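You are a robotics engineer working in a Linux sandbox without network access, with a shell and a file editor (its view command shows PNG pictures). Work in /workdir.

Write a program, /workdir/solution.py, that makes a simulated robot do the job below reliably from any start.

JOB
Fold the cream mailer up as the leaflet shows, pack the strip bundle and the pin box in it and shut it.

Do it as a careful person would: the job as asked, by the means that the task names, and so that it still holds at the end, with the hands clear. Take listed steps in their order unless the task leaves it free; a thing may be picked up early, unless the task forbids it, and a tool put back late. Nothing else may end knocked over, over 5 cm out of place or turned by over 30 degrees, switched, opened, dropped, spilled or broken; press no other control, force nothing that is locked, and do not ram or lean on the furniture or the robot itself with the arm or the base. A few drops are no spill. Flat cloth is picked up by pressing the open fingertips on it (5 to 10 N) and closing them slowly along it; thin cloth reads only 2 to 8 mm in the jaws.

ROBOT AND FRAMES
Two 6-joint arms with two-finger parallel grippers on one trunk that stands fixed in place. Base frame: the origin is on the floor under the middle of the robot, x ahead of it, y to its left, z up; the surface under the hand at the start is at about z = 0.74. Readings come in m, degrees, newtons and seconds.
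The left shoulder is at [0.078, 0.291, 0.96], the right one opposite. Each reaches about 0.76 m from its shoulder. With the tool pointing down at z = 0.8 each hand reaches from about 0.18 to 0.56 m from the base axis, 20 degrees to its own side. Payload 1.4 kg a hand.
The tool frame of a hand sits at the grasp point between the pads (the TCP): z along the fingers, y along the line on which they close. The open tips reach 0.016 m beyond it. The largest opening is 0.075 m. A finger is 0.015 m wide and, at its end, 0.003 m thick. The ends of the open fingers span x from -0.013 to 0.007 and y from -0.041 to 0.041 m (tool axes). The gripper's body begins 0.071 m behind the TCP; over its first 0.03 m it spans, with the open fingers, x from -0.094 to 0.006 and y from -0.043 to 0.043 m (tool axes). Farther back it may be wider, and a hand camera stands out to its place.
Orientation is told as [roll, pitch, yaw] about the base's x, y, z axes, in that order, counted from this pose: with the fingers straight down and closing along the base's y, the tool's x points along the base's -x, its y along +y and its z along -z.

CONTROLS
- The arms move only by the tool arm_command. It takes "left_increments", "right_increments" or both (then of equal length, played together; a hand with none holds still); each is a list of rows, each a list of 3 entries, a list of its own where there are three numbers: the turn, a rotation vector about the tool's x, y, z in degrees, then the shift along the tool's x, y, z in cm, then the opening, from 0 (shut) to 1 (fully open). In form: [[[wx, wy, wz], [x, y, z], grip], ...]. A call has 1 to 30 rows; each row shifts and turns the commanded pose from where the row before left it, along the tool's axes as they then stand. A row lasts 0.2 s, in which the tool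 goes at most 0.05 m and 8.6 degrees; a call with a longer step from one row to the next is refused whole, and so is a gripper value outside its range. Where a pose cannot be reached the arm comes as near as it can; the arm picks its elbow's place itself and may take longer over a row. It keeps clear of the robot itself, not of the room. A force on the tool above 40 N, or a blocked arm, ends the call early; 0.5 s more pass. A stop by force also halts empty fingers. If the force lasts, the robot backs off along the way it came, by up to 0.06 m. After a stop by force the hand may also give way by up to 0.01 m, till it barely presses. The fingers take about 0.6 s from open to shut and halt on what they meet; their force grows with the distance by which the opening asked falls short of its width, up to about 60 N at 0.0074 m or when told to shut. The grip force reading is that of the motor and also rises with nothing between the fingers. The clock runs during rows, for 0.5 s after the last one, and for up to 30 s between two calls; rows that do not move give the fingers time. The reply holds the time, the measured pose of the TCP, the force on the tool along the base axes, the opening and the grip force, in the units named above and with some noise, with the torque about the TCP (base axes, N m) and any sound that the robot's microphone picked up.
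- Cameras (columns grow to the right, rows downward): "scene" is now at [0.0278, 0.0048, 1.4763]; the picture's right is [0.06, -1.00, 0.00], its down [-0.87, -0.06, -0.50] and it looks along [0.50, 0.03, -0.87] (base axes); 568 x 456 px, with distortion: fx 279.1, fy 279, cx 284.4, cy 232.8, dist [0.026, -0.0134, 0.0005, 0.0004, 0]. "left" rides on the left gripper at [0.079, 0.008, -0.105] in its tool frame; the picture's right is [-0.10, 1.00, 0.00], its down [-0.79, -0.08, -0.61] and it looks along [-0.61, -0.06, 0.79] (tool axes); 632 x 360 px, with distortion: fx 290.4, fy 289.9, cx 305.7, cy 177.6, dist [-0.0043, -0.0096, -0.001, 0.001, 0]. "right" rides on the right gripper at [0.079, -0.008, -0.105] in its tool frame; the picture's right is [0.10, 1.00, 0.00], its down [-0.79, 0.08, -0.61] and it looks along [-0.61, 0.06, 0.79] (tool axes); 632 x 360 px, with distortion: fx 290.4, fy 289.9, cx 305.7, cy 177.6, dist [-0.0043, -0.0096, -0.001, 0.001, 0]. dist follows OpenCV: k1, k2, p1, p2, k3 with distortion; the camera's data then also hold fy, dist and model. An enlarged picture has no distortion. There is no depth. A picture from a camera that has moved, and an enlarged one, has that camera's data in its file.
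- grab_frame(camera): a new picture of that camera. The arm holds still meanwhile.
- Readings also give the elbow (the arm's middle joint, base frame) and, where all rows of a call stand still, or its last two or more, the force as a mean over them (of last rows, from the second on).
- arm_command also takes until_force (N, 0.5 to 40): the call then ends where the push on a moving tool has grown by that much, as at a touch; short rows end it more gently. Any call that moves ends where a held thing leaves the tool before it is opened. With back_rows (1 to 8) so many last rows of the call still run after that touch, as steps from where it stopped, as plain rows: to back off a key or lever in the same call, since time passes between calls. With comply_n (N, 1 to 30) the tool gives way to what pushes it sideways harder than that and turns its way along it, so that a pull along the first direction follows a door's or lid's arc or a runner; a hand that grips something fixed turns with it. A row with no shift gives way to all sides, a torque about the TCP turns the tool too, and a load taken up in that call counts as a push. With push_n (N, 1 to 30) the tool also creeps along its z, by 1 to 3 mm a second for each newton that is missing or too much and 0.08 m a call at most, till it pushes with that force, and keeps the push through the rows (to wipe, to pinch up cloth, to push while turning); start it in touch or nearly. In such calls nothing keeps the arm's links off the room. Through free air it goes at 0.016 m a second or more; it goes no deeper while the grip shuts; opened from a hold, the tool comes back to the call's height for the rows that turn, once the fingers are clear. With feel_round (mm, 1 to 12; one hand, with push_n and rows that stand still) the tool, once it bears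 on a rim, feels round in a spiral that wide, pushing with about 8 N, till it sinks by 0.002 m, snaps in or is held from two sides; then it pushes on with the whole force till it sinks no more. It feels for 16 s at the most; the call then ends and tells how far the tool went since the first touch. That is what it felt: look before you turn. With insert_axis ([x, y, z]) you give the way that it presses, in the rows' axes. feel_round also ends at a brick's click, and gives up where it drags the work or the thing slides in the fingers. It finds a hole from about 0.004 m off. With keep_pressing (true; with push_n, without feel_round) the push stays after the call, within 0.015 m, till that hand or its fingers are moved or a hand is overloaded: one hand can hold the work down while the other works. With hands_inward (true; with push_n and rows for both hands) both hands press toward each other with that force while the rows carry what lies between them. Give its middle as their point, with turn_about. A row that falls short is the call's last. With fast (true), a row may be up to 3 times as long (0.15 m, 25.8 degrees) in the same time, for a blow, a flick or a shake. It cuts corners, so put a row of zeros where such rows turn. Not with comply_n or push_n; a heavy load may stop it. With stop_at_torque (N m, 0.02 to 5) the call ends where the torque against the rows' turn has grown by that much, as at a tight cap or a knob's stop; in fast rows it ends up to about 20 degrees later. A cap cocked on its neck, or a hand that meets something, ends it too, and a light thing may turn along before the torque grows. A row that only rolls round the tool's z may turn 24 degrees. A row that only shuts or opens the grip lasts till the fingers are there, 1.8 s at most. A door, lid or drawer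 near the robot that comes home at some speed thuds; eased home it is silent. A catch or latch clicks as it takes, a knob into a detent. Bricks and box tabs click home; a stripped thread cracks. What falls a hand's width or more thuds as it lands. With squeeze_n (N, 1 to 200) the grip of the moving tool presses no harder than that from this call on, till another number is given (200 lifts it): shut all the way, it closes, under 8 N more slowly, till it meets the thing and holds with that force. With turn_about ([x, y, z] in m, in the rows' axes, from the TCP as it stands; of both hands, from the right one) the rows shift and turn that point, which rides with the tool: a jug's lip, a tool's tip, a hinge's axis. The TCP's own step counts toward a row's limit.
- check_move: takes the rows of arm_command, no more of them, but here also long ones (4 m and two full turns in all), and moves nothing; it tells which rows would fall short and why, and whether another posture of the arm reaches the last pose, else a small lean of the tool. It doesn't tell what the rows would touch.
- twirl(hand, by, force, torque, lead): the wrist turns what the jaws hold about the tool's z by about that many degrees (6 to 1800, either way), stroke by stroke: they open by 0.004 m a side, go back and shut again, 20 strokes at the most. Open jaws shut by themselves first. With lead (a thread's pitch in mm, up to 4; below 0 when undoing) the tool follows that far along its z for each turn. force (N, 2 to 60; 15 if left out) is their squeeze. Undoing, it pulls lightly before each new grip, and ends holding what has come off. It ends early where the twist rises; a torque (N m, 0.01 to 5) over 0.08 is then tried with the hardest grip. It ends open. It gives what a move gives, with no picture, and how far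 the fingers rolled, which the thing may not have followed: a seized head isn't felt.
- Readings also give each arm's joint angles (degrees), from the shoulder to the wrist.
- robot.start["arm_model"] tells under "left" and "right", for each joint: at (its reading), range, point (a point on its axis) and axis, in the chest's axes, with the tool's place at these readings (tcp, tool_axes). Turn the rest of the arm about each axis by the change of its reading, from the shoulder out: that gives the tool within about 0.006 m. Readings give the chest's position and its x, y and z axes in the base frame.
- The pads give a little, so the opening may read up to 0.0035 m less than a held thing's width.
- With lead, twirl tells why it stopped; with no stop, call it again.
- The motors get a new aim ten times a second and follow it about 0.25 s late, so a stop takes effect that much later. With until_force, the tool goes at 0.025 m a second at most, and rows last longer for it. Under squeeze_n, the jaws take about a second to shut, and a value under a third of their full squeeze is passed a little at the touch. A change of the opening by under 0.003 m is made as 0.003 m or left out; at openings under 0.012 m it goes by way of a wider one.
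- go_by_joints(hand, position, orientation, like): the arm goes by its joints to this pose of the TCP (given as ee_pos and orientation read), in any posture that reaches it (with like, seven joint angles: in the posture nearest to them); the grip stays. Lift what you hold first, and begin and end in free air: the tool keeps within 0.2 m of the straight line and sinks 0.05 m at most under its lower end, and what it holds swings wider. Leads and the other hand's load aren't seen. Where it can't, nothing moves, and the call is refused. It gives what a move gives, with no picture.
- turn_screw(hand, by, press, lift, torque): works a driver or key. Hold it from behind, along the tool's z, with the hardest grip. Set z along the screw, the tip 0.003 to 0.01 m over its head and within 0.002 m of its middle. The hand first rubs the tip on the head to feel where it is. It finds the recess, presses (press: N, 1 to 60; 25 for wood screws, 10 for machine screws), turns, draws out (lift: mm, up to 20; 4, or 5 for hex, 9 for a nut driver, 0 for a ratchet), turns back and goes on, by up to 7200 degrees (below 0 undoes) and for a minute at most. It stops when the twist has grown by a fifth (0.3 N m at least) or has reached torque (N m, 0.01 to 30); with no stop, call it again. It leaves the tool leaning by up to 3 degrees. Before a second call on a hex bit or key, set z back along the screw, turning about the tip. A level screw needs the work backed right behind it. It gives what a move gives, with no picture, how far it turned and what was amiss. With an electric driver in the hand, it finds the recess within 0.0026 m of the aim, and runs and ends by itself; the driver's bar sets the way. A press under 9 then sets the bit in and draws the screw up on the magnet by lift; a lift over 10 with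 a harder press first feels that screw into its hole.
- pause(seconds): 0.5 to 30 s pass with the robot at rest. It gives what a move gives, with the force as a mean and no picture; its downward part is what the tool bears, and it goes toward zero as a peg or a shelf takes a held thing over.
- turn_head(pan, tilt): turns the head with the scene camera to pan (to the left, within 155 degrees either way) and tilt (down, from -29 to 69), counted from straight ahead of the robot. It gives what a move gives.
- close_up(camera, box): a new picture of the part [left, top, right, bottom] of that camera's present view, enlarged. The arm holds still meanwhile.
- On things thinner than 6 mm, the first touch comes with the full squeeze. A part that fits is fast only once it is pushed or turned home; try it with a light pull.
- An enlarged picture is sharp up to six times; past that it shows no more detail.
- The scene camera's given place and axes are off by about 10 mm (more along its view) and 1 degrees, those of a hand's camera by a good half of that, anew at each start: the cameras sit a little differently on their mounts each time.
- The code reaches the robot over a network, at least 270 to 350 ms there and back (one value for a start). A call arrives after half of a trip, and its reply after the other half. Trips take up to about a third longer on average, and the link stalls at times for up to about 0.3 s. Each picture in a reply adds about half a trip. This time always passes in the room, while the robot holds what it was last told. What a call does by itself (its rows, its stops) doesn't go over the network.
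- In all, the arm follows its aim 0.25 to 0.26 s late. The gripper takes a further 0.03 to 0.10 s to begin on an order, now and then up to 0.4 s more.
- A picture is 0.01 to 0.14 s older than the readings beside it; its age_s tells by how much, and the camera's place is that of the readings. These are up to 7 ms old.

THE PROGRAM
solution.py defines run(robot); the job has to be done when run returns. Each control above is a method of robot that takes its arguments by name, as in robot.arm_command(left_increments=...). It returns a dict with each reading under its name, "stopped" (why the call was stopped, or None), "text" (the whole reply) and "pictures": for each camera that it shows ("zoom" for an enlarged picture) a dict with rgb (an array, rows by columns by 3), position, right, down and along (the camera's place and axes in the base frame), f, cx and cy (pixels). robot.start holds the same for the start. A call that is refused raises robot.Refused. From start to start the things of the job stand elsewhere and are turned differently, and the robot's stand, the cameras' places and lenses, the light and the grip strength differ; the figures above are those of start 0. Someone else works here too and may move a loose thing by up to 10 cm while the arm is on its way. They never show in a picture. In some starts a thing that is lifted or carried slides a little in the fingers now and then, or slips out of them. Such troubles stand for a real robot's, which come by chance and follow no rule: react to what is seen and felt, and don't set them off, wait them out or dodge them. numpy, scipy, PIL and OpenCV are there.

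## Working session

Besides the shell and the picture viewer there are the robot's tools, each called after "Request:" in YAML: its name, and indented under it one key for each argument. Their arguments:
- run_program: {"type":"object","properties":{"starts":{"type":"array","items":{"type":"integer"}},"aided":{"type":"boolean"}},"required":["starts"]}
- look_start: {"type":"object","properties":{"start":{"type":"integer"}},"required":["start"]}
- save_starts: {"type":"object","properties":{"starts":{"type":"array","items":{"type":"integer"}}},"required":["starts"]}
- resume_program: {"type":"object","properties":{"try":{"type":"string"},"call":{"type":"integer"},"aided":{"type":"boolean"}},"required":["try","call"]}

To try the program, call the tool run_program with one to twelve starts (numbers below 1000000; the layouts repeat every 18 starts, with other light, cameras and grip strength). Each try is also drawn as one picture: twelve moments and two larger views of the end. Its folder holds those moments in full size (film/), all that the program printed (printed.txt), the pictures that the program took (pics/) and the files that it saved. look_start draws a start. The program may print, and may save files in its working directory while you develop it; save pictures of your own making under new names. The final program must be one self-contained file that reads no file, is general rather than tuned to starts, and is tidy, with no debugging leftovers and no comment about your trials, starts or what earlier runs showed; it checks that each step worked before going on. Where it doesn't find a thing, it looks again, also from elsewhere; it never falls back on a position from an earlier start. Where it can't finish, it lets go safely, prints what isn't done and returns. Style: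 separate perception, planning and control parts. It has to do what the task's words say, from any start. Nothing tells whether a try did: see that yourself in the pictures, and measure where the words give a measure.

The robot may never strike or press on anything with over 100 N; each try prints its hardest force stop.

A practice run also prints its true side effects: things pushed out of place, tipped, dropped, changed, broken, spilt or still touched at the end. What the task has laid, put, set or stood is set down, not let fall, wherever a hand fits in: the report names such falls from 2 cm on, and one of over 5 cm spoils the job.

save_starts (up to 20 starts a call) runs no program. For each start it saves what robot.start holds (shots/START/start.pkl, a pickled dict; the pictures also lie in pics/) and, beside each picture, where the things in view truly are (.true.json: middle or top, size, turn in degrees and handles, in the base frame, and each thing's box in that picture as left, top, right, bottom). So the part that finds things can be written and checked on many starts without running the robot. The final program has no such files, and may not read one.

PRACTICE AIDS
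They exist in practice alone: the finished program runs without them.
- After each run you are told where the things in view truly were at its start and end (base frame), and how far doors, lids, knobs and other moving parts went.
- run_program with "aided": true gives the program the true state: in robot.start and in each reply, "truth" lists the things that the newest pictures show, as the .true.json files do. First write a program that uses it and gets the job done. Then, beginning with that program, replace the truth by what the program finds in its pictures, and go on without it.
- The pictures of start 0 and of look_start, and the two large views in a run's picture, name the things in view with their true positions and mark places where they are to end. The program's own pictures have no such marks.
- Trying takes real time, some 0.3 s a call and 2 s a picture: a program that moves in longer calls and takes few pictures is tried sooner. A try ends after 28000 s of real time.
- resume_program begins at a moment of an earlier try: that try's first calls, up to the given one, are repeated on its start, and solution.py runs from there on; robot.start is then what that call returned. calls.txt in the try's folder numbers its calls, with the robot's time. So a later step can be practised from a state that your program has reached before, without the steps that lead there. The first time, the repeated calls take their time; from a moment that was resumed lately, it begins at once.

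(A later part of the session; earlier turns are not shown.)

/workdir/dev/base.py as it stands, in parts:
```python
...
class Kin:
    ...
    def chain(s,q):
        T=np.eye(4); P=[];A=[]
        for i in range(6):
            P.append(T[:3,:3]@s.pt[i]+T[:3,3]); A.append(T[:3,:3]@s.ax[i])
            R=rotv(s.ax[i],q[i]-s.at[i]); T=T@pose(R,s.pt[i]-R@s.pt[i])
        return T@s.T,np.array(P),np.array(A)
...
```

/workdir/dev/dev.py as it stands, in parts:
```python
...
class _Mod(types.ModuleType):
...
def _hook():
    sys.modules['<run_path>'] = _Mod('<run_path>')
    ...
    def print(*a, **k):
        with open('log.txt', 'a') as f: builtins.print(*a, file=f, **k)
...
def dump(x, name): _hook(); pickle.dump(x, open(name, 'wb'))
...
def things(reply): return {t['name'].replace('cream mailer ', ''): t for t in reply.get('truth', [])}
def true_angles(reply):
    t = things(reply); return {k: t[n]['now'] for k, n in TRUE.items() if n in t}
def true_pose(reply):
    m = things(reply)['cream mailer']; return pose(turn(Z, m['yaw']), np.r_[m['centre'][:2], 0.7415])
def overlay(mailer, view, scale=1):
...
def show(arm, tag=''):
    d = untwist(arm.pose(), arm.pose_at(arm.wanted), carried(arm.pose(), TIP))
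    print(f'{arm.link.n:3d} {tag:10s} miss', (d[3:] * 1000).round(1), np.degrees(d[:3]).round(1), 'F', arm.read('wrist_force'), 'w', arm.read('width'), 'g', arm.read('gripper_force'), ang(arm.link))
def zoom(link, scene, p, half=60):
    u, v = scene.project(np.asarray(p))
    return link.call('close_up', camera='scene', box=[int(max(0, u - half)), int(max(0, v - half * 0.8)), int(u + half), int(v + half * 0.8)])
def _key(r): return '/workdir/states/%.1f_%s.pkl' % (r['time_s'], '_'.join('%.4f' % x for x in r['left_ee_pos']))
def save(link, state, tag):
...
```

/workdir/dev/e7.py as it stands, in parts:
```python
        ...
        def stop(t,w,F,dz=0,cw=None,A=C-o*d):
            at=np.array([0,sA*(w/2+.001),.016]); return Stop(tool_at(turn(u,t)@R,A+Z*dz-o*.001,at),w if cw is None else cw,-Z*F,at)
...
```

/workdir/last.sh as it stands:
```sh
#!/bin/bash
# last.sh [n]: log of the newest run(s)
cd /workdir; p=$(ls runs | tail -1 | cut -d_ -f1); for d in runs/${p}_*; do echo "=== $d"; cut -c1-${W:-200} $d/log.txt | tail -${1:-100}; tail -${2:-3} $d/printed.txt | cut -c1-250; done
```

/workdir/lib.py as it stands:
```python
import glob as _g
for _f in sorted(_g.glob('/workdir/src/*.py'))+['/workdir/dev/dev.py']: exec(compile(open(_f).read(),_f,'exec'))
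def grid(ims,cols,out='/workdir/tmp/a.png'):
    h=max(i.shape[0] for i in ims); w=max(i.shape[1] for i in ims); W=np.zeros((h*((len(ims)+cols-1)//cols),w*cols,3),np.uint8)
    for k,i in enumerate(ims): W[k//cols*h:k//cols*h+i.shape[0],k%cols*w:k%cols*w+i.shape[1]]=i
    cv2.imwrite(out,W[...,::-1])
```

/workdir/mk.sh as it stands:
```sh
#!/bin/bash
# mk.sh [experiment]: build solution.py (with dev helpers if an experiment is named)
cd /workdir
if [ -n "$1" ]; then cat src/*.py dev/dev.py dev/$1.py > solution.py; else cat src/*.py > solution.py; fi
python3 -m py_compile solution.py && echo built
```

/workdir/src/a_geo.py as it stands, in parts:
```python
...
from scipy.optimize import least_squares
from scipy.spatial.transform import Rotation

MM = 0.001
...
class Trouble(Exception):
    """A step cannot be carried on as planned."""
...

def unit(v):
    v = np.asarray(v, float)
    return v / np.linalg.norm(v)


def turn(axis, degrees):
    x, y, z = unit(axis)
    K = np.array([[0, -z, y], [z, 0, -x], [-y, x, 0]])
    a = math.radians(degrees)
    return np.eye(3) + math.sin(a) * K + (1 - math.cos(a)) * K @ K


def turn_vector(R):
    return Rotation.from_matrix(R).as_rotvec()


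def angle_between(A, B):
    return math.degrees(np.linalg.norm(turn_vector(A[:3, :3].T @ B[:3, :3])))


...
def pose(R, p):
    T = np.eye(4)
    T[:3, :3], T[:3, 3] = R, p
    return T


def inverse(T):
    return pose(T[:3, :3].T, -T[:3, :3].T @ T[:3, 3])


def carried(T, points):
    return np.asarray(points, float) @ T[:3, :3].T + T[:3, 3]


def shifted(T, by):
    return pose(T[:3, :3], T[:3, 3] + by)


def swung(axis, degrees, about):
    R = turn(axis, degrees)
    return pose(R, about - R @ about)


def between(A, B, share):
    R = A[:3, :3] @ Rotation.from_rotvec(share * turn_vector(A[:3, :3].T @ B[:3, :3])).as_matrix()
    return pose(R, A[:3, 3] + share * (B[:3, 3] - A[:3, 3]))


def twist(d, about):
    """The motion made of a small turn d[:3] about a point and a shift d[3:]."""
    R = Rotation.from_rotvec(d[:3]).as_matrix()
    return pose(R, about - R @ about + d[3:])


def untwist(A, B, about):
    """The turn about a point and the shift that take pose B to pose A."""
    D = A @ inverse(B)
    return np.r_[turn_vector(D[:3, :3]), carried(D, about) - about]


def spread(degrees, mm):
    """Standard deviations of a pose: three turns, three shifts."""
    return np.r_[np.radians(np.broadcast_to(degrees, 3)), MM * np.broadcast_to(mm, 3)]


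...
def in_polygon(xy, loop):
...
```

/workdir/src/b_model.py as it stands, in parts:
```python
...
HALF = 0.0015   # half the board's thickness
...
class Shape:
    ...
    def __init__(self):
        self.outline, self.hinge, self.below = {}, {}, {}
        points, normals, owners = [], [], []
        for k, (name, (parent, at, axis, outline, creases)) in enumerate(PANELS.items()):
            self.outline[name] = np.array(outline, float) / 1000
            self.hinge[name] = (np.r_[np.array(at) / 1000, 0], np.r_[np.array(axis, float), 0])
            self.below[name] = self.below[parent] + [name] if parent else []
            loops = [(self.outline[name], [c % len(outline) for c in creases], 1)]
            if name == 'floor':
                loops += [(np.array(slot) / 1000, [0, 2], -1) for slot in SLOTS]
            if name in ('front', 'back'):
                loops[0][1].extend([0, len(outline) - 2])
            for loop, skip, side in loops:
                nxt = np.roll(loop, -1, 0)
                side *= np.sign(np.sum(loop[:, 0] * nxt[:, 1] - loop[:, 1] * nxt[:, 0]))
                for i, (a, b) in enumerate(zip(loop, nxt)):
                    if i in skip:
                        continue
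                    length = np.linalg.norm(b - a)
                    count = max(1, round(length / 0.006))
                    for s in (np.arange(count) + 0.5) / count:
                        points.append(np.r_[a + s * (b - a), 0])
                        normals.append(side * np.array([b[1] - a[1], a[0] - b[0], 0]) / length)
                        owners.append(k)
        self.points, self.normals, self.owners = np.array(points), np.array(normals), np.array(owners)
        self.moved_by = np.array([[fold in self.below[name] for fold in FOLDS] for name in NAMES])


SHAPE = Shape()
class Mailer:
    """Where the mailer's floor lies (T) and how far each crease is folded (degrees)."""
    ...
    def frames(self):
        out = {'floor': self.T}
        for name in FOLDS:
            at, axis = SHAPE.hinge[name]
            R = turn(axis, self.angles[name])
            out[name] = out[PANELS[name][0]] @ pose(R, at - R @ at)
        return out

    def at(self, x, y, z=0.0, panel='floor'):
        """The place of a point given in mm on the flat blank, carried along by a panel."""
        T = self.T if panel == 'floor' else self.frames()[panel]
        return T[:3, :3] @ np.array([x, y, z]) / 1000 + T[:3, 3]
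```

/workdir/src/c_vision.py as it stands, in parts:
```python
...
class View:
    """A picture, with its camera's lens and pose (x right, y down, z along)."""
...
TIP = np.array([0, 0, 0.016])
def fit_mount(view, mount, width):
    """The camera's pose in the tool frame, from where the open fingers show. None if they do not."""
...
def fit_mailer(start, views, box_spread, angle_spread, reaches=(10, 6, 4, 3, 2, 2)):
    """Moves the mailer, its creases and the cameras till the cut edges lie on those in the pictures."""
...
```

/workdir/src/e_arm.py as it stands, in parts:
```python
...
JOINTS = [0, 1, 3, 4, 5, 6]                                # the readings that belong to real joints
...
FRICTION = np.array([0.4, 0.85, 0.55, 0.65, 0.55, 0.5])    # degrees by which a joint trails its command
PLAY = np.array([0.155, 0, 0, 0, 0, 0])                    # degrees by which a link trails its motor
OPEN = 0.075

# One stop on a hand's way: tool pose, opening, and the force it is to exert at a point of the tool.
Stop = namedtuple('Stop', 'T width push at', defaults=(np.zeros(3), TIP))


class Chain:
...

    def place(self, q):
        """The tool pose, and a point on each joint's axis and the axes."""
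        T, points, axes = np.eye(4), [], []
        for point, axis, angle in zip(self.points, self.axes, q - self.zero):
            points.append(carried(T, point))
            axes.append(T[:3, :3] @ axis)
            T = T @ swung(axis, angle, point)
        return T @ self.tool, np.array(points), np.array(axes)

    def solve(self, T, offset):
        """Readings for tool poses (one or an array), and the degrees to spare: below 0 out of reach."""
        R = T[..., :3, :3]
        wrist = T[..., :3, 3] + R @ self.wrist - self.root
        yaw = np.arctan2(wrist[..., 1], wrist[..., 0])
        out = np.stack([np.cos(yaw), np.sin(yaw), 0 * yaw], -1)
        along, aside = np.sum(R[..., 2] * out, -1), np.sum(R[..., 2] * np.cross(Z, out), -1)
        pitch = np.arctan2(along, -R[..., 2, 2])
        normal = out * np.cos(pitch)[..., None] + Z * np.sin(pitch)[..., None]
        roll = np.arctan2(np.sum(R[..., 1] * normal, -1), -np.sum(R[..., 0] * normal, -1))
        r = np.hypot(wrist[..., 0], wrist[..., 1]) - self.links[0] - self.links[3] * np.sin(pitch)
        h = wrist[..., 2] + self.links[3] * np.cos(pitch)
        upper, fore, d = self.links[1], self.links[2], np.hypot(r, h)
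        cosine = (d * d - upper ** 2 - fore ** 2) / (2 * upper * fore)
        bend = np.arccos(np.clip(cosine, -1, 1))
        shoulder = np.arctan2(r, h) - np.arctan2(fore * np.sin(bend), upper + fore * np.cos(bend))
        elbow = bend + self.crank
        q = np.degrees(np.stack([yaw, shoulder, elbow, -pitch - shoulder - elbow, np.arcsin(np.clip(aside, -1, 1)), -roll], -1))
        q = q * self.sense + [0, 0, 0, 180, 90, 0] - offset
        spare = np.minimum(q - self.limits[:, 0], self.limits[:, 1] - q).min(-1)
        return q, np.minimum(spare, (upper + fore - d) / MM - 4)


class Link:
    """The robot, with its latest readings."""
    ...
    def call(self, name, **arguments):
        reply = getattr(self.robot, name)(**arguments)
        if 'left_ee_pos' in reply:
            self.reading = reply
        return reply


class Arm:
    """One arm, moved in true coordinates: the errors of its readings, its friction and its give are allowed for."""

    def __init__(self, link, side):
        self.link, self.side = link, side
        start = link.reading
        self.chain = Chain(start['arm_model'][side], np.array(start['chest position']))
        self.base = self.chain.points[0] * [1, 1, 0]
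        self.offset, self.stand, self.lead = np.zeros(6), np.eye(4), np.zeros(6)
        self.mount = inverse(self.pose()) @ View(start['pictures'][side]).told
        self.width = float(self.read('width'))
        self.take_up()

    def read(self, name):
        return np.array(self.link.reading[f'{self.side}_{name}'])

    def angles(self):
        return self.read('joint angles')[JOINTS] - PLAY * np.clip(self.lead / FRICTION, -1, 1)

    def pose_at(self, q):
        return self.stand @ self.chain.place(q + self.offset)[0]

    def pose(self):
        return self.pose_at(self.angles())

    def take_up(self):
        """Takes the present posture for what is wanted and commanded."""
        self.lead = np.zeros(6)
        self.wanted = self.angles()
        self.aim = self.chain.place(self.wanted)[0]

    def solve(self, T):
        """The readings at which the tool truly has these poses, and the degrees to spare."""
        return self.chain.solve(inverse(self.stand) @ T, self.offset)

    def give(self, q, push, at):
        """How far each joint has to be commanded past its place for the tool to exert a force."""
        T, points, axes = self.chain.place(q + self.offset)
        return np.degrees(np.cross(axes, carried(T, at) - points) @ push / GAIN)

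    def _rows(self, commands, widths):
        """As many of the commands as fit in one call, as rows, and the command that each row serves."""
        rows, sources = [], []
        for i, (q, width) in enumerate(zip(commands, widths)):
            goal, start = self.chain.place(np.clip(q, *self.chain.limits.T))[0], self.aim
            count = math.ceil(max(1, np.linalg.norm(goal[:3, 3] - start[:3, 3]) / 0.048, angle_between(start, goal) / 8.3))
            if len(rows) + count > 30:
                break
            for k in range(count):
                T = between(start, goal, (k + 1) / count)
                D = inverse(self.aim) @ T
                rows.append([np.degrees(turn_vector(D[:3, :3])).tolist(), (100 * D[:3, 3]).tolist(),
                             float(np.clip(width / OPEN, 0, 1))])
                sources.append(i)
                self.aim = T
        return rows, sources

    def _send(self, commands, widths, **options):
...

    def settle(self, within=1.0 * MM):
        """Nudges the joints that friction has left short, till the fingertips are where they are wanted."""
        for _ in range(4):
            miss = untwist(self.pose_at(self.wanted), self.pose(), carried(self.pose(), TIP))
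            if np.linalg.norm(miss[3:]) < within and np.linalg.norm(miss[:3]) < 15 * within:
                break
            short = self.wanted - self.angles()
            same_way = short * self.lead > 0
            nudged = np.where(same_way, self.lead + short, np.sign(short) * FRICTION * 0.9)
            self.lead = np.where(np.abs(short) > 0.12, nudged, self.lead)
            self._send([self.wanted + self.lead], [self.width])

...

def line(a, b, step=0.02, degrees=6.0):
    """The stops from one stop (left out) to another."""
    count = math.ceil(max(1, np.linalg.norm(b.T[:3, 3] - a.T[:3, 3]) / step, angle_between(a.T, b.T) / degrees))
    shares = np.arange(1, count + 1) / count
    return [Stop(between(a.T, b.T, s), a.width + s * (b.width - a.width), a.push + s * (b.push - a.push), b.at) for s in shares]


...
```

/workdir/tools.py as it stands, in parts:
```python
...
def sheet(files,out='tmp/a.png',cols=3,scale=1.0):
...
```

```bash
cd /workdir && python3 - <<'E'
import re
s=open('src/a_geo.py').read()
s=s.replace('''    a = math.radians(degrees)
    return np.eye(3) + math.sin(a) * K + (1 - math.cos(a)) * K @ K''','''    a = np.radians(degrees)[..., None, None]
    return np.eye(3) + np.sin(a) * K + (1 - np.cos(a)) * (K @ K)''')
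s=s.replace('''    T = np.eye(4)
    T[:3, :3], T[:3, 3] = R, p
    return T''','''    T = np.zeros(np.shape(R)[:-2] + (4, 4))
    T[..., :3, :3], T[..., :3, 3], T[..., 3, 3] = R, p, 1
    return T''')
s=s.replace('from scipy.spatial.transform','from scipy.sparse.csgraph import shortest_path\nfrom scipy.spatial import cKDTree\nfrom scipy.spatial.distance import cdist\nfrom scipy.spatial.transform')
s=s.replace('''def unit(v):''','''def mm(x, y, z=0.0):
    return np.array([x, y, z]) * MM


def unit(v):''')
s=s.replace("def spread(degrees, mm):","def spread(degrees, millimetres):").replace("np.broadcast_to(mm, 3)","np.broadcast_to(millimetres, 3)")
s=s.rstrip('\n')+'''


def fill(loop, step):
    """Points all over a polygon and along its sides."""
    low, high = loop.min(0), loop.max(0)
    grid = np.stack(np.meshgrid(*[np.arange(a + step / 2, b, step) for a, b in zip(low, high)]), -1).reshape(-1, 2)
    sides = [np.linspace(a, b, math.ceil(np.linalg.norm(b - a) / step), endpoint=False) for a, b in zip(loop, np.roll(loop, -1, 0))]
    return np.vstack([grid[in_polygon(grid, loop)]] + sides)


'''
open('src/a_geo.py','w').write(s)

s=open('src/b_model.py').read()
s=s.replace('''        self.moved_by =''','''        self.sheet = {name: fill(loop, 0.008) @ np.eye(3)[:2] for name, loop in self.outline.items()}
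        self.moved_by =''')
s=s.replace('''        return T[:3, :3] @ np.array([x, y, z]) / 1000 + T[:3, 3]
''','''        return carried(T, mm(x, y, z))

    def cloud(self):
        return np.vstack([carried(T, SHAPE.sheet[name]) for name, T in self.frames().items()])


def springs_back_to(degrees):
    """The angle at which a crease comes to rest after it was folded so far."""
    return max(0.0, 0.62 * degrees - 3.5)
''')
open('src/b_model.py','w').write(s.rstrip('\n')+'\n\n\n')

s=open('src/e_arm.py').read()
s=s.replace('''OPEN = 0.075

# One stop on a hand's way: tool pose, opening, and the force it is to exert at a point of the tool.
Stop = namedtuple('Stop', 'T width push at', defaults=(np.zeros(3), TIP))
''','')
a=s.index('    def place(self, q):'); b=s.index('    def solve(self, T, offset)')
s=s[:a]+'''    def place(self, q):
        """For one posture or an array of them: the tool pose, a point on each joint's axis, and the axes."""
        T, points, axes = np.broadcast_to(np.eye(4), q.shape[:-1] + (4, 4)), [], []
        for k, (point, axis) in enumerate(zip(self.points, self.axes)):
            points.append(T[..., :3, :3] @ point + T[..., :3, 3])
            axes.append(T[..., :3, :3] @ axis)
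            T = T @ swung(axis, q[..., k] - self.zero[k], point)
        return T @ self.tool, np.stack(points, -2), np.stack(axes, -2)

'''+s[b:]
a=s.index('    def _rows(self'); b=s.index('    def settle(')
s=s[:a]+'''    def balls(self, postures, width):
        """The hand and the arm in some postures as balls (x, y, z, radius); the hand's come first."""
        T, points, _ = self.chain.place(np.atleast_2d(postures) + self.offset)
        hand = hand_balls(width)
        limbs = [points[:, a] + s * (points[:, b] - points[:, a]) for a, b, count in ((4, 3, 2), (3, 2, 6), (2, 1, 4))
                 for s in np.arange(count) / count]
        centres = np.concatenate([hand[:, :3] @ T[:, :3, :3].transpose(0, 2, 1) + T[:, None, :3, 3], np.stack(limbs, 1)], 1)
        radii = np.r_[hand[:, 3], np.full(len(limbs), 0.045)]
        return np.dstack([carried(self.stand, centres), np.tile(radii, (len(T), 1))])

    def commands(self, postures, extras=0):
        """What to command for a run of postures: each is led by the joints' friction."""
        commands = []
        for q in postures:
            self.lead = np.clip(self.lead + 4 * (q - self.wanted), -FRICTION, FRICTION)
            self.wanted = q
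            commands.append(q + self.lead)
        return np.array(commands) + extras

    def orders(self, stops):
        """The commands and openings for some stops."""
        postures, spare = self.solve(np.array([stop.T for stop in stops]))
        if spare.min() < 0:
            raise Trouble(f'the {self.side} arm does not reach')
        gives = np.array([self.give(q, stop.push, stop.at) for q, stop in zip(postures, stops)])
        self.last = stops[-1]
        return self.commands(postures, gives), [stop.width for stop in stops]

    def follow(self, stops, **options):
        """Runs through stops, one to a row."""
        self.link.drive({self: self.orders(stops)}, **options)

    def swing(self, postures, width):
        """Goes through postures by the joints."""
        way = [self.wanted]
        for q in postures:
            a, far = way[-1], np.linalg.norm(self.pose_at(q)[:3, 3] - self.pose_at(way[-1])[:3, 3])
            count = math.ceil(max(1, far / 0.036, np.abs(q - a).max() / 7))
            way += [a + s * (q - a) for s in np.r_[np.arange(1, count), count - 0.3, count] / count]
        self.last = Stop(self.pose_at(way[-1]), width)
        self.link.drive({self: (self.commands(way[1:]), [width] * len(way[1:]))})

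'''+s[b:]
s=s.replace("self._send([self.wanted + self.lead], [self.width])","self.link.drive({self: ([self.wanted + self.lead], [self.width])})")
s=s.replace('''            self.reading = reply
        return reply
''','''            self.reading = reply
        return reply

    def drive(self, orders, **options):
        """Plays commanded postures and openings ({arm: (postures, openings)}, of equal length) in as few calls as may be."""
        goals = {arm: arm.chain.place(np.clip(postures, *arm.chain.limits.T))[0] for arm, (postures, _) in orders.items()}
        done, total = 0, len(next(iter(goals.values())))
        while done < total:
            rows, sources = {arm: [] for arm in orders}, []
            for i in range(done, total):
                count = math.ceil(max(max(1, np.linalg.norm(goal[i, :3, 3] - arm.aim[:3, 3]) / 0.048,
                                          angle_between(arm.aim, goal[i]) / 8.3) for arm, goal in goals.items()))
                if len(sources) + count > 30:
                    break
                sources += [i] * count
                for arm, goal in goals.items():
                    arm.width = float(np.clip(orders[arm][1][i], 0, OPEN))
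                    for T in [between(arm.aim, goal[i], (k + 1) / count) for k in range(count)]:
                        D, arm.aim = inverse(arm.aim) @ T, T
                        rows[arm].append([np.degrees(turn_vector(D[:3, :3])).tolist(), (100 * D[:3, 3]).tolist(), arm.width / OPEN])
            reply = self.call('arm_command', **{f'{arm.side}_increments': rows[arm] for arm in orders}, **options)
            stopped, done = reply['stopped'] or '', sources[-1] + 1
            if 'left the tool' in stopped:
                row = re.search(r'row (\\d+)', stopped)
                done = sources[int(row.group(1)) - 1] if row else done - 1
                for arm in orders:
                    arm.aim = arm.chain.place(arm.read('joint angles')[JOINTS])[0]
            elif stopped or any('out of reach' in key for key in reply):
                for arm in orders:
                    arm.take_up()
                raise Trouble(f'the arm was stopped: {stopped or "out of reach"}')
''')
s=s.replace('''        self.aim = self.chain.place(self.wanted)[0]
''','''        self.aim = self.chain.place(self.wanted)[0]
        self.last = Stop(self.pose(), self.width)
''')
a=s.index('def line(a, b'); tail=s[a:]; s=s[:a]
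open('src/e_arm.py','w').write(s)
open('src/d_plan.py','w').write('''# ================================================================ planning: stops and free ways
OPEN = 0.075
TABLE = 0.74
PLATFORM = (0.14, 0.91)     # the robot's own platform reaches so far ahead and so high

# One stop on a hand's way: tool pose, opening, and the force it is to exert at a point of the tool.
Stop = namedtuple('Stop', 'T width push at', defaults=(np.zeros(3), TIP))


def line(a, b, step=0.02, degrees=6.0):
    """The stops from one stop (left out) to another."""
    count = math.ceil(max(1, np.linalg.norm(b.T[:3, 3] - a.T[:3, 3]) / step, angle_between(a.T, b.T) / degrees))
    shares = np.arange(1, count + 1) / count
    return [Stop(between(a.T, b.T, s), a.width + s * (b.width - a.width), a.push + s * (b.push - a.push), b.at) for s in shares]


def through(stops, step=0.02, degrees=6.0):
    """The stops along straight lines through some stops, the first left out."""
    return [stop for a, b in zip(stops, stops[1:]) for stop in line(a, b, step, degrees)]


def moved(stop, by):
    return stop._replace(T=shifted(stop.T, by), push=np.zeros(3))


def backed(stop, distance):
    """The stop drawn back along the fingers."""
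    return moved(stop, -stop.T[:3, 2] * distance)


def placed(T, stops):
    """Stops given in a frame, in the base frame."""
    return [Stop(T @ stop.T, stop.width, T[:3, :3] @ stop.push, stop.at) for stop in stops]


def tool_axes(along, camera):
    """The tool's turn with the fingers along one direction and the camera's side toward another."""
    z = unit(along)
    x = unit(camera - z * (camera @ z))
    return np.c_[x, np.cross(z, x), z]


def tool_at(R, place, point=TIP):
    """The tool pose that puts a point of the tool at a place."""
    return pose(R, place - R @ point)


def hand_balls(width):
    """The gripper as balls (x, y, z, radius) in the tool frame."""
    half = width / 2 / MM
    rings = [(13, (-6, 3), 1.5, 4), (3, (-14, -6, 2), 2.5, 5), (-10, (-24, -12, 0), 4, 7), (-27, (-36, -19, -2), 8, 10),
             (-48, (-68, -47, -26, -6), 12, 14)]
    balls = [(x, side * (half + y), z, r) for z, xs, y, r in rings for x in xs for side in (1, -1)]
    balls += [(x, y * max(33, half + 10), -77, 19) for x in (-81, -56, -32, -7) for y in (-1, -0.33, 0.33, 1)]
    balls += [(-44, 0, z, 38) for z in (-115, -145, -175)] + [(85, 0, -115, 23), (52, 0, -123, 14), (22, 0, -123, 14)]
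    return np.array(balls) * MM


class Room:
    """What an arm has to keep clear of: points on things, the other arm's balls, the table and the platform."""

    def __init__(self, points, other):
        self.tree, self.other = cKDTree(points), other

    def gaps(self, arm, postures, width):
        balls = arm.balls(postures, width)
        centres, radii = balls[..., :3], balls[..., 3]
        free = np.minimum(self.tree.query(centres, distance_upper_bound=0.12)[0] - HALF, centres[..., 2] - TABLE)
        apart = (cdist(centres.reshape(-1, 3), self.other[:, :3]) - self.other[:, 3]).min(1).reshape(radii.shape)
        above = np.maximum(centres[..., 0] - PLATFORM[0], centres[..., 2] - PLATFORM[1])
        above[:, -4:] = 1
        return (np.minimum(np.minimum(free, apart - 0.005), above) - radii).min(1)

    def route(self, arm, goal, width):
        """Postures that lead to a goal posture with nothing touched on the way."""
        rng = np.random.default_rng(0)
        ends = [arm.wanted, goal]
        need = min(0.015, self.gaps(arm, np.array(ends), width).min() - 0.003)
        poses = []
        for T in arm.pose_at(np.array(ends)):
            upright = tool_axes(-Z, (arm.base - T[:3, 3]) * [1, 1, 0])
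            poses += [shifted(T, Z * h - T[:3, 2] * back) for h, back in ((0.04, 0), (0.1, 0), (0.18, 0), (0, 0.05), (0.06, 0.08))]
            poses += [pose(R, np.r_[T[:2, 3], z]) for R in (upright, between(T, pose(upright, Z), 0.5)[:3, :3]) for z in (0.93, 1.03)]
            poses += [twist(rng.normal(size=6) * spread(20, 60), T[:3, 3]) @ shifted(T, 0.1 * Z) for _ in range(15)]
        postures, spare = arm.solve(np.array(poses))
        postures = postures[spare > 3]
        nodes = np.vstack([ends, postures[self.gaps(arm, postures, width) > 0.015]]) if len(postures) else np.array(ends)
        tips = arm.pose_at(nodes)[:, :3, 3]
        steps = np.maximum(cdist(tips, tips) / 0.012, cdist(nodes, nodes, 'chebyshev') / 2.5)
        cost, clear = steps + 6, set()
        while True:
            lengths, before = shortest_path(cost, indices=0, return_predecessors=True)
            if np.isinf(lengths[1]):
                raise Trouble(f'no free way for the {arm.side} arm')
            way = [1]
            while way[0]:
                way.insert(0, before[way[0]])
            for a, b in set(zip(way, way[1:])) - clear:
                shares = np.linspace(0, 1, int(steps[a, b]) + 3)[:, None]
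                near_end = np.minimum(np.where(a == 0, shares, 9), np.where(b == 1, 1 - shares, 9))[:, 0] * steps[a, b]
                if np.all(self.gaps(arm, nodes[a] + shares * (nodes[b] - nodes[a]), width) > np.minimum(0.015, need + 0.002 * near_end)):
                    clear.add((a, b))
                else:
                    cost[a, b] = np.inf
            if set(zip(way, way[1:])) <= clear:
                return nodes[way[1:]]


''')
E
cat > src/d_steps.py <<'E'
# ================================================================ planning: the folds, in the mailer's frame
FRONT_CREASE, BACK_CREASE = mm(0, -56.5), mm(0, 56.5)


def fingertip(side, width):
    """The tip of one finger (side: +1 or -1 along the tool's y)."""
    return TIP + Y * side * (width / 2 + 0.001)


def anchored(x, inside, tilt, width, force, asked=None):
    """One fingertip bears on the floor behind the front crease; the other stands in front of the wall."""
    R = turn(-X, tilt) @ tool_axes(-Z, -X)
    at = fingertip(1, width)
    return Stop(tool_at(R, mm(x, -55.5 + inside, 1.5), at), width if asked is None else asked, -Z * force, at)


def front_fork(front, width=0.0, floor=0.0, push=np.zeros(3)):
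    """The jaws astride the front wall, which stands at an angle to the floor, as that does to the table."""
    grip = tool_at(turn(Z, -22) @ tool_axes(Y, -X), mm(-25, -80))
    return Stop(swung(-X, floor, BACK_CREASE) @ swung(-X, front, FRONT_CREASE) @ grip, width, push)


def tipped(floor):
    """The floor swung up about the back crease, which is kept down on the table."""
    course = np.array([(0, 90, 0, 3), (30, 95, 0, 3), (60, 92, 0, 4), (80, 72, 2, 7), (100, 52, 1, 7), (120, 35, 0, 6), (140, 20, -1, 5)])
    front, along, down = (np.interp(floor, course[:, 0], course[:, k]) for k in (1, 2, 3))
    return front_fork(front, floor=floor, push=Y * along - Z * down)


E
cat > src/f_job.py <<'E'
# ================================================================ the job

# Where a hand looks from for its calibration: tilt aside, tilt outward, roll (degrees), distance (m).
CALIBRATION_LOOKS = [(0, 10, 0, 0.25), (35, 10, 70, 0.23), (30, 30, -60, 0.22), (-35, 10, -80, 0.23), (-30, 30, 60, 0.22), (0, 35, 0, 0.2)]


class Job:
    def __init__(self, robot):
        self.link = Link(robot)
        self.left, self.right = Arm(self.link, 'left'), Arm(self.link, 'right')
        self.box = None
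        self.things = {}

    # ------------------------------------------------------------ moving and looking

    def room(self, arm):
        other = self.right if arm is self.left else self.left
        return Room(np.vstack([self.box.cloud(), *self.things.values()]), other.balls(other.wanted, other.width)[0])

    def go(self, arm, stop):
        """Takes a hand to a stop (base frame) by a free way."""
        q, spare = arm.solve(stop.T)
        if spare < 0:
            raise Trouble(f'the {arm.side} arm does not reach')
        arm.swing(self.room(arm).route(arm, q, max(stop.width, arm.width)), stop.width)

    def approach(self, arm, stop):
        """Takes a hand to a stop given in the mailer's frame."""
        self.go(arm, placed(self.box.T, [stop])[0])

    def play(self, arm, stops, **options):
        """Runs through stops given in the mailer's frame; a single one is gone to in a straight line."""
        stops = placed(self.box.T, stops)
        arm.follow(line(arm.last, stops[0], 0.008, 4) + stops[1:], **options)

    def look(self, arm, free=None, doubt=(1, 3)):
        """Brings the mailer's place and the named creases up to date from a hand's camera."""
        view = arm.look()
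        self.box = fit_mailer(self.box, [view], spread((0.2, 0.2, doubt[0]), (doubt[1], doubt[1], 1)), free or {})
        return view

    def calibrate(self, arm, target):
        """Learns an arm's errors from its camera's pictures of the mailer."""
        rng, sightings = np.random.default_rng(1), []
        out = unit((target - arm.base) * [1, 1, 0])
        across = np.cross(Z, out)
        for aside, outward, roll, distance in CALIBRATION_LOOKS:
            room = self.room(arm)
            for share, farther in ((1, 0), (0.8, 0), (1, 0.05), (0.6, 0), (0.8, 0.1), (0.4, 0.05), (0.6, 0.15)):
                R = turn(out, aside * share) @ turn(across, -outward * share - 100 * farther) @ turn(Z, roll * share) @ tool_axes(-Z, -out)
                T = tool_at(R, target - R @ arm.mount[:3, 2] * (distance + farther), arm.mount[:3, 3])
                T[2, 3] = max(T[2, 3], TABLE + 0.08)
                q, spare = arm.solve(T)
                if spare > 6 and room.gaps(arm, q, OPEN)[0] > 0.03:
                    break
            else:
                continue
            self.go(arm, Stop(T, OPEN))
            if not sightings:
                picture = self.link.call('grab_frame', camera=arm.side)['pictures'][arm.side]
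                mount = fit_mount(View(picture), arm.mount, float(arm.read('width')))
                arm.mount = arm.mount if mount is None else mount
            view = arm.look()
            told, rough = view.T.copy(), len(sightings) < 2
            view.spread = spread(4, 15) if rough else spread(1.5, 6)
            for attempt in range(8):
                view.T = twist(rng.normal(size=6) * spread(2.5, 4) * (attempt > 0), told[:3, 3]) @ told
                fit = fit_mailer(self.box, [view], np.full(6, 1e-6), {}, (40, 30, 20, 14, 10, 6, 4, 3, 2, 2)[0 if rough else 2:])
                matched, sought = fit.support[0]
                if matched > max(30, 0.7 * sought):
                    sightings.append((view.q, view.T))
                    arm.calibrate(sightings)
                    break
        if len(sightings) < 3:
            raise Trouble(f'the {arm.side} camera does not make out the mailer')

    # ------------------------------------------------------------ front and back walls

    def lift_front(self):
        """Pinches the flat front wall between its edge and the floor, and swings it up."""
        arm, rest = self.left, self.box.angles['front']
        start, width = max(-3, rest - 8), 0.072
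        self.approach(arm, moved(anchored(-35, 6, start, width, 0), Z * 0.035))
        self.look(arm, {'front': 2})
        self.play(arm, [anchored(-35, 6, start, width, force) for force in (0, 7, 14, 21, 27)])
        self.play(arm, [anchored(-35, 6, start, width - less, 27, 0.052) for less in (0.002, 0.007, 0.007)], squeeze_n=15)
        self.play(arm, [anchored(-35, 6, tilt, 0.065, 27, 0.052) for tilt in np.linspace(start, 58, 16)])
        held = anchored(-35, 6, 58, 0.065, 27, OPEN)
        self.play(arm, [held, held] + through([moved(held, Z * 0.002), moved(backed(held, 0.02), Z * 0.04)]), squeeze_n=200)
        self.box.angles['front'] = springs_back_to(60)

    def raise_front(self):
        """Shuts the jaws from an anchor on the floor, which stands the half-raised front wall up."""
        arm = self.left
        self.approach(arm, moved(anchored(-35, 10, 0, 0.074, 0), Z * 0.06))
        self.look(arm, {'front': 5})
        self.play(arm, [anchored(-35, 10, 0, 0.074, force) for force in (0, 7, 14, 20, 25)])
        shut = [anchored(-35, 10, 18 * s, 0.074 - 0.063 * s, 25) for s in np.linspace(0, 1, 13)]
        self.play(arm, shut + shut[-1:] * 3)
        free = moved(anchored(-35, 10, 0, 0.066, 0), Z * 0.002)
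        self.play(arm, shut[-2:0:-2] + [free] + line(free, moved(free, Z * 0.07)))
        self.box.angles['front'] = springs_back_to(104)

E
python3 - <<'E'
s=open('/workdir/dev/dev.py').read()
a=s.index('def _key(r)')
s=s[:a]+'''def _key(r): return '/workdir/states/%.1f_%s.pkl' % (r['time_s'], '_'.join('%.4f' % x for x in list(r['left_ee_pos']) + list(r['right_ee_pos'])))
def save(job, tag):
    link = job.link; link.call('pause', seconds=0.5); robot = link.robot; link.robot = None
    dump(job, _key(link.reading)); link.robot = robot
    print(f'== checkpoint {tag}: call {link.n}')
def load(robot):
    if not robot.start['time_s']: return None
    want = np.r_[robot.start['time_s'] * 0.003, robot.start['left_ee_pos'], robot.start['right_ee_pos']]
    far = lambda f: np.linalg.norm(np.array(os.path.basename(f)[:-4].split('_'), float) * [0.003, 1, 1, 1, 1, 1, 1] - want)
    name = min(glob.glob('/workdir/states/*.pkl'), key=far); print('resumed from', name, round(far(name), 4))
    _hook(); job = pickle.load(open(name, 'rb')); job.link.robot = robot; job.link.reading = robot.start; job.link.n = 0
    return job
P = mm
VERBOSE = [True]
_play = Job.play
def _shown(self, arm, stops, **kw):
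    _play(self, arm, stops, **kw)
    if VERBOSE[0]: show(arm, arm.side[0] + str(sys._getframe(1).f_lineno))
Job.play = _shown
_look = Job.look
def _looked(self, arm, free=None, *a, **k):
    m = self.box; v = _look(self, arm, free, *a, **k); r = self.box; t = true_angles(self.link.truth) if hasattr(self.link, 'truth') else {}
    print(f'    look {arm.side[0]}', r.support, (untwist(r.T, m.T, m.T[:3, 3]) / spread(1, 1))[2:], ' '.join(f'{n}={r.angles[n]:.0f}({t.get(n, np.nan):.0f})' for n in free or {}))
    cv2.imwrite(f'look_{self.link.n:03d}.png', overlay(r, v)[..., ::-1]); return v
Job.look = _looked
def cheat(job):
    """perception stub from the truth"""
    r = job.link.reading; job.box = Mailer(true_pose(r)); t = things(r)
    job.scene = View(r['pictures']['scene'])
    c = (np.array(t['strip bundle']['centre']) + t['pin box']['centre']) / 2
    g = fill(np.array([(-.1, -.1), (.1, -.1), (.1, .1), (-.1, .1)]), .015)
    job.things['tray'] = np.c_[g + c[:2], np.full(len(g), .765)]
    job.things['leaflet'] = np.array([(.70, y, z) for y in np.arange(-.15, .45, .02) for z in np.arange(.74, 1.05, .02)])
def snap(job, p=None, half=90): zoom(job.link, job.scene, job.box.at(0, 0, 40) if p is None else p, half)
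'''
open('/workdir/dev/dev.py','w').write(s)
E
mkdir -p states_old && mv states/* states_old/
cat > dev/e10.py <<'E'
def run(robot):
    job=load(robot)
    if not job:
        job=Job(robot); cheat(job); job.calibrate(job.left,job.box.at(0,20)); print(job.left.offset); save(job,'calibrated')
        job.lift_front(); job.raise_front(); save(job,'raised')
    arm=job.left; link=job.link
    job.approach(arm,backed(front_fork(job.box.angles['front'],.03),.07)); job.look(arm,{'front':5}); rest=job.box.angles['front']
    job.play(arm,[backed(front_fork(rest,.03),.06)]+line(backed(front_fork(rest,.03),.06),front_fork(rest,.03),.01)+[front_fork(rest,w) for w in (.02,.01,0,0,0)])
    job.play(arm,[front_fork(b,push=-4*Z) for b in np.linspace(rest,90,8)])
    save(job,'forked')
    job.box.T=pose(turn(Z,10),[.44,.2,job.box.T[2,3]])
    job.play(arm,[front_fork(90)]); last=0
    for phi in (20,40,60,70,80,90,100,120,140):
        job.play(arm,[tipped(p) for p in np.linspace(last,phi,5)[1:]]); last=phi
        if phi in (60,100,140): snap(job,job.box.at(0,56,50),110)
    arm.look()
    for phi in (100,70,40,0):
        job.play(arm,[front_fork(np.interp(p,(0,70,100,140),(90,65,50,20)),floor=p,push=-Z) for p in np.linspace(last,phi,8)[1:]]); last=phi
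    arm.look(); snap(job)
    save(job,'tipped')
E
./mk.sh e10; cat > tmp/t1.py <<'E'
exec(open('/workdir/lib.py').read())
import time
class Fake:
    def __init__(s): s.start=pickle.load(open('/workdir/shots/12/start.pkl','rb')); s.start['truth']=__import__('json').load(open(glob.glob('/workdir/shots/12/pics/*scene.true.json')[0]))['things']
    def arm_command(s,**k): print('rows',{a:len(b) for a,b in k.items() if 'incr' in a}); return dict(s.start,stopped=None,text='')
j=Job(Fake()); cheat(j); t=time.time()
for st in (moved(anchored(-35,6,0,.07,0),Z*.035),backed(front_fork(60,.03),.07)):
    j.approach(j.left,st); print(time.time()-t)
print(anchored(-35,6,0,.07,0).T, carried(anchored(-35,6,0,.07,0).T,fingertip(-1,.07)))
E
python3 tmp/t1.py
```

```text
built
rows {'left_increments': 8}
   # 1 
0.02228832244873047
rows {'left_increments': 7}
   # 2 
0.039942264556884766
[[-1.    0.    0.   -0.04]
 [ 0.    1.    0.   -0.09]
 [ 0.    0.   -1.    0.02]
 [ 0.    0.    0.    1.  ]] [-0.04 -0.12  0.  ]
```

Request:
run_program:
  starts: [12]
  aided: true

```text
start 12: the program crashed; ended at 42 s after 19 calls; force stops 1, the hardest at 40 N; side effects: none; picture: runs/025_start12/film.png
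truly, at the start (base frame, m): cream mailer middle [0.396, 0.21, 0.741], turned 9.0 degrees; strip bundle middle [0.318, -0.092, 0.756], turned 101.0 degrees; cream mailer inside top [0.396, 0.214, 0.743], turned 9.0 degrees; pin box middle [0.406, -0.074, 0.756], turned 94.0 degrees; cream mailer left back ear middle [0.27, 0.276, 0.741], turned to 0.0 degrees (shut 90.0, open 0.0); cream mailer left outer wall middle [0.275, 0.191, 0.741], turned to -0.0 degrees (shut 90.0, open 0.0); cream mailer back wall middle [0.383, 0.295, 0.741], turned to -0.0 degrees (shut 90.0, open 0.0); cream mailer left wall top middle [0.242, 0.186, 0.741], turned to 0.0 degrees (shut 90.0, open 0.0); cream mailer left lid wing middle [0.267, 0.363, 0.741], turned to 0.0 degrees (shut 90.0, open 0.0); cream mailer left inner wall middle [0.21, 0.181, 0.741], turned to 0.0 degrees (shut 90.0, open 0.0); cream mailer lid middle [0.37, 0.378, 0.741], turned to -0.0 degrees (shut 90.0, open 0.0); cream mailer left front ear middle [0.296, 0.108, 0.741], turned to -0.0 degrees (shut 90.0, open 0.0); cream mailer front wall middle [0.41, 0.125, 0.741], turned to 0.0 degrees (shut 90.0, open 0.0); cream mailer right back ear middle [0.496, 0.311, 0.741], turned to 0.0 degrees (shut 90.0, open 0.0); cream mailer tuck flap middle [0.357, 0.458, 0.741], turned to -0.0 degrees (shut 90.0, open 0.0); cream mailer right lid wing middle [0.472, 0.395, 0.741], turned to 0.0 degrees (shut 90.0, open 0.0)
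truly, at the end (base frame, m): cream mailer middle [0.397, 0.209, 0.742], turned 9.0 degrees; strip bundle middle [0.318, -0.092, 0.756], turned 101.0 degrees; cream mailer inside top [0.396, 0.213, 0.743], turned 9.0 degrees; pin box middle [0.406, -0.074, 0.756], turned 94.0 degrees; cream mailer front wall middle [0.41, 0.125, 0.749], turned to 14.1 degrees (shut 90.0, open 0.0); cream mailer left front ear middle [0.296, 0.108, 0.748], turned to 0.0 degrees (shut 90.0, open 0.0); cream mailer left outer wall middle [0.275, 0.19, 0.742], turned to 0.2 degrees (shut 90.0, open 0.0); cream mailer left wall top middle [0.243, 0.185, 0.742], turned to -0.0 degrees (shut 90.0, open 0.0); cream mailer right front ear middle [0.523, 0.144, 0.748], turned to 0.0 degrees (shut 90.0, open 0.0); cream mailer back wall middle [0.383, 0.294, 0.742], turned to 0.0 degrees (shut 90.0, open 0.0); cream mailer left inner wall middle [0.211, 0.18, 0.742], turned to -0.0 degrees (shut 90.0, open 0.0); cream mailer right outer wall middle [0.518, 0.228, 0.742], turned to 0.3 degrees (shut 90.0, open 0.0); cream mailer left back ear middle [0.27, 0.275, 0.742], turned to 0.0 degrees (shut 90.0, open 0.0); cream mailer right wall top middle [0.55, 0.234, 0.742], turned to -0.0 degrees (shut 90.0, open 0.0); cream mailer right back ear middle [0.497, 0.311, 0.742], turned to -0.0 degrees (shut 90.0, open 0.0); black order tray middle [0.362, -0.085, 0.745], turned 98.0 degrees
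truly, parts that move: cream mailer left back ear turns from 90 (shut) to 0 (open) degrees: 0 at the start, 0 to 0 on the way, 0 at the end; cream mailer left outer wall turns from 90 (shut) to 0 (open) degrees: -0 at the start, -0 to 0.2 on the way, 0.2 at the end; cream mailer back wall turns from 90 (shut) to 0 (open) degrees: -0 at the start, -0 to -0 on the way, 0 at the end; cream mailer left wall top turns from 90 (shut) to 0 (open) degrees: 0 at the start, 0 to 0 on the way, -0 at the end; cream mailer left lid wing turns from 90 (shut) to 0 (open) degrees: 0 at the start, 0 to 0 on the way, 0 at the end; cream mailer left inner wall turns from 90 (shut) to 0 (open) degrees: 0 at the start, 0 to 0 on the way, -0 at the end; cream mailer lid turns from 90 (shut) to 0 (open) degrees: -0 at the start, -0 to -0 on the way, -0 at the end; cream mailer left front ear turns from 90 (shut) to 0 (open) degrees: -0 at the start, -0 to -0 on the way, 0 at the end
Traceback (most recent call last):
  File "solution.py", line 980, in run
    job.lift_front(); job.raise_front(); save(job,'raised')
    ~~~~~~~~~~~~~~^^
  File "solution.py", line 876, in lift_front
    self.play(arm, [anchored(-35, 6, tilt, 0.065, 27, 0.052) for tilt in np.linspace(start, 58, 16)])
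    ~~~~~~~~~^^^^^^^^^^^^^^^^^^^^^^^^^^^^^^^^^^^^^^^^^^^^^^^^^^^^^^^^^^^^^^^^^^^^^^^^^^^^^^^^^^^^^^^^
  File "solution.py", line 958, in _shown
    _play(self, arm, stops, **kw)
    ~~~~~^^^^^^^^^^^^^^^^^^^^^^^^
  File "solution.py", line 823, in play
    arm.follow(line(arm.last, stops[0], 0.008, 4) + stops[1:], **options)
    ~~~~~~~~~~^^^^^^^^^^^^^^^^^^^^^^^^^^^^^^^^^^^^^^^^^^^^^^^^^^^^^^^^^^^
  File "solution.py", line 743, in follow
    self.link.drive({self: self.orders(stops)}, **options)
    ~~~~~~~~~~~~~~~^^^^^^^^^^^^^^^^^^^^^^^^^^^^^^^^^^^^^^^
  File "solution.py", line 669, in drive
    raise Trouble(f'the arm was stopped: {stopped or "out of reach"}')
<run_path>.Trouble: the arm was stopped: stopped in row 13 (left hand): the force on the tool passed its limit at 40 N (the readings are from after the stop); the commanded pose is now the measured one
```

```bash
cd /workdir && W=260 ./last.sh
```

```text
=== runs/025_start12
[-0.12 -0.32  0.58  4.35 -0.13 -2.7 ]
== checkpoint calibrated: call 14
    look l [(79, 79)] [ 0.22 -0.74 -1.99 -0.62] front=-0(0)
 17 l874       miss [-1.2 -0.6 -2.5] [-1.1  0.5  0.2] F [-3.3  6.1 28. ] w 0.0714 g 0.0  | [0.396, 0.21, 0.741] 9.0 t0
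 18 l875       miss [-0.1 -2.2 -1.7] [-1.2 -0.2  0.2] F [ 1.5 -1.7 24.5] w 0.0648 g 13.0  | [0.397, 0.208, 0.741] 9.0 t0
   # 19 stops so far: 1, the hardest at 40 N
   # 19 stopped in row 13 (left hand): the force on the tool passed its limit at 40 N (the readings are from after the stop); the commanded pose is now the measured one
  File "solution.py", line 669, in drive
    raise Trouble(f'the arm was stopped: {stopped or "out of reach"}')
<run_path>.Trouble: the arm was stopped: stopped in row 13 (left hand): the force on the tool passed its limit at 40 N (the readings are from after the stop); the commanded pose is now the measured one
```

```bash
cd /workdir && sed -i 's/(0, 7, 14, 21, 27)/(0, 7, 14, 21, 21)/; s/, 27, 0.052)/, 21, 0.052)/; s/0.065, 27, OPEN/0.065, 21, OPEN/; s/squeeze_n=15/squeeze_n=14/; s/(0, 7, 14, 20, 25)/(0, 7, 14, 21, 21)/; s/0.063 \* s, 25)/0.063 * s, 21)/' src/f_job.py && python3 - <<'E'
s=open('/workdir/dev/e10.py').read()
s=s.replace("""        job.lift_front(); job.raise_front(); save(job,'raised')
""","""    if job.box.angles['front']<10:
        job.lift_front(); job.raise_front(); save(job,'raised')
""")
open('/workdir/dev/e10.py','w').write(s)
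E
./mk.sh e10
```

```text
built
```

Request:
resume_program:
  try: "025_start12"
  call: 14
  aided: true

```text
start 12: the program ran to its end; ended at 103 s after 38 calls; force stops 0; side effects: none; picture: runs/026_start12/film.png
truly, at the start (base frame, m): cream mailer middle [0.396, 0.21, 0.741], turned 9.0 degrees; strip bundle middle [0.318, -0.092, 0.756], turned 101.0 degrees; cream mailer inside top [0.396, 0.214, 0.743], turned 9.0 degrees; pin box middle [0.406, -0.074, 0.756], turned 94.0 degrees; cream mailer left back ear middle [0.27, 0.276, 0.741], turned to 0.0 degrees (shut 90.0, open 0.0); cream mailer left outer wall middle [0.275, 0.191, 0.741], turned to -0.0 degrees (shut 90.0, open 0.0); cream mailer back wall middle [0.383, 0.295, 0.741], turned to -0.0 degrees (shut 90.0, open 0.0); cream mailer left wall top middle [0.242, 0.186, 0.741], turned to 0.0 degrees (shut 90.0, open 0.0); cream mailer left lid wing middle [0.267, 0.363, 0.741], turned to 0.0 degrees (shut 90.0, open 0.0); cream mailer left inner wall middle [0.21, 0.181, 0.741], turned to 0.0 degrees (shut 90.0, open 0.0); cream mailer lid middle [0.37, 0.378, 0.741], turned to -0.0 degrees (shut 90.0, open 0.0); cream mailer left front ear middle [0.296, 0.108, 0.741], turned to -0.0 degrees (shut 90.0, open 0.0); cream mailer front wall middle [0.41, 0.125, 0.741], turned to 0.0 degrees (shut 90.0, open 0.0); cream mailer right back ear middle [0.496, 0.311, 0.741], turned to 0.0 degrees (shut 90.0, open 0.0); cream mailer tuck flap middle [0.357, 0.458, 0.741], turned to -0.0 degrees (shut 90.0, open 0.0); cream mailer right lid wing middle [0.472, 0.395, 0.741], turned to 0.0 degrees (shut 90.0, open 0.0)
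truly, at the end (base frame, m): cream mailer middle [0.395, 0.238, 0.742], turned 6.0 degrees; strip bundle middle [0.318, -0.092, 0.756], turned 101.0 degrees; cream mailer inside top [0.395, 0.242, 0.743], turned 6.0 degrees; pin box middle [0.406, -0.074, 0.756], turned 94.0 degrees; cream mailer front wall middle [0.404, 0.153, 0.745], turned to 6.9 degrees (shut 90.0, open 0.0); cream mailer right front ear middle [0.518, 0.166, 0.745], turned to 0.1 degrees (shut 90.0, open 0.0); cream mailer left front ear middle [0.29, 0.142, 0.745], turned to 0.1 degrees (shut 90.0, open 0.0); cream mailer right outer wall middle [0.517, 0.251, 0.742], turned to 0.4 degrees (shut 90.0, open 0.0); cream mailer left outer wall middle [0.273, 0.225, 0.742], turned to 0.5 degrees (shut 90.0, open 0.0); cream mailer right wall top middle [0.55, 0.254, 0.742], turned to -0.0 degrees (shut 90.0, open 0.0); cream mailer back wall middle [0.386, 0.324, 0.742], turned to -0.4 degrees (shut 90.0, open 0.0); cream mailer left wall top middle [0.24, 0.221, 0.742], turned to -0.1 degrees (shut 90.0, open 0.0); cream mailer right inner wall middle [0.582, 0.258, 0.742], turned to -0.0 degrees (shut 90.0, open 0.0); cream mailer right back ear middle [0.5, 0.334, 0.742], turned to 0.1 degrees (shut 90.0, open 0.0); cream mailer left inner wall middle [0.208, 0.218, 0.742], turned to -0.1 degrees (shut 90.0, open 0.0); cream mailer left back ear middle [0.272, 0.31, 0.742], turned to 0.6 degrees (shut 90.0, open 0.0)
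truly, parts that move: cream mailer left back ear turns from 90 (shut) to 0 (open) degrees: 0 at the start, 0 to 0.6 on the way, 0.6 at the end; cream mailer left outer wall turns from 90 (shut) to 0 (open) degrees: -0 at the start, -0 to 0.5 on the way, 0.5 at the end; cream mailer back wall turns from 90 (shut) to 0 (open) degrees: -0 at the start, -1.1 to -0 on the way, -0.4 at the end; cream mailer left wall top turns from 90 (shut) to 0 (open) degrees: 0 at the start, -0.1 to 0 on the way, -0.1 at the end; cream mailer left lid wing turns from 90 (shut) to 0 (open) degrees: 0 at the start, 0 to 0 on the way, 0 at the end; cream mailer left inner wall turns from 90 (shut) to 0 (open) degrees: 0 at the start, -0.1 to 0 on the way, -0.1 at the end; cream mailer lid turns from 90 (shut) to 0 (open) degrees: -0 at the start, -0 to 0.2 on the way, 0.2 at the end; cream mailer left front ear turns from 90 (shut) to 0 (open) degrees: -0 at the start, -0 to 0.1 on the way, 0.1 at the end
```

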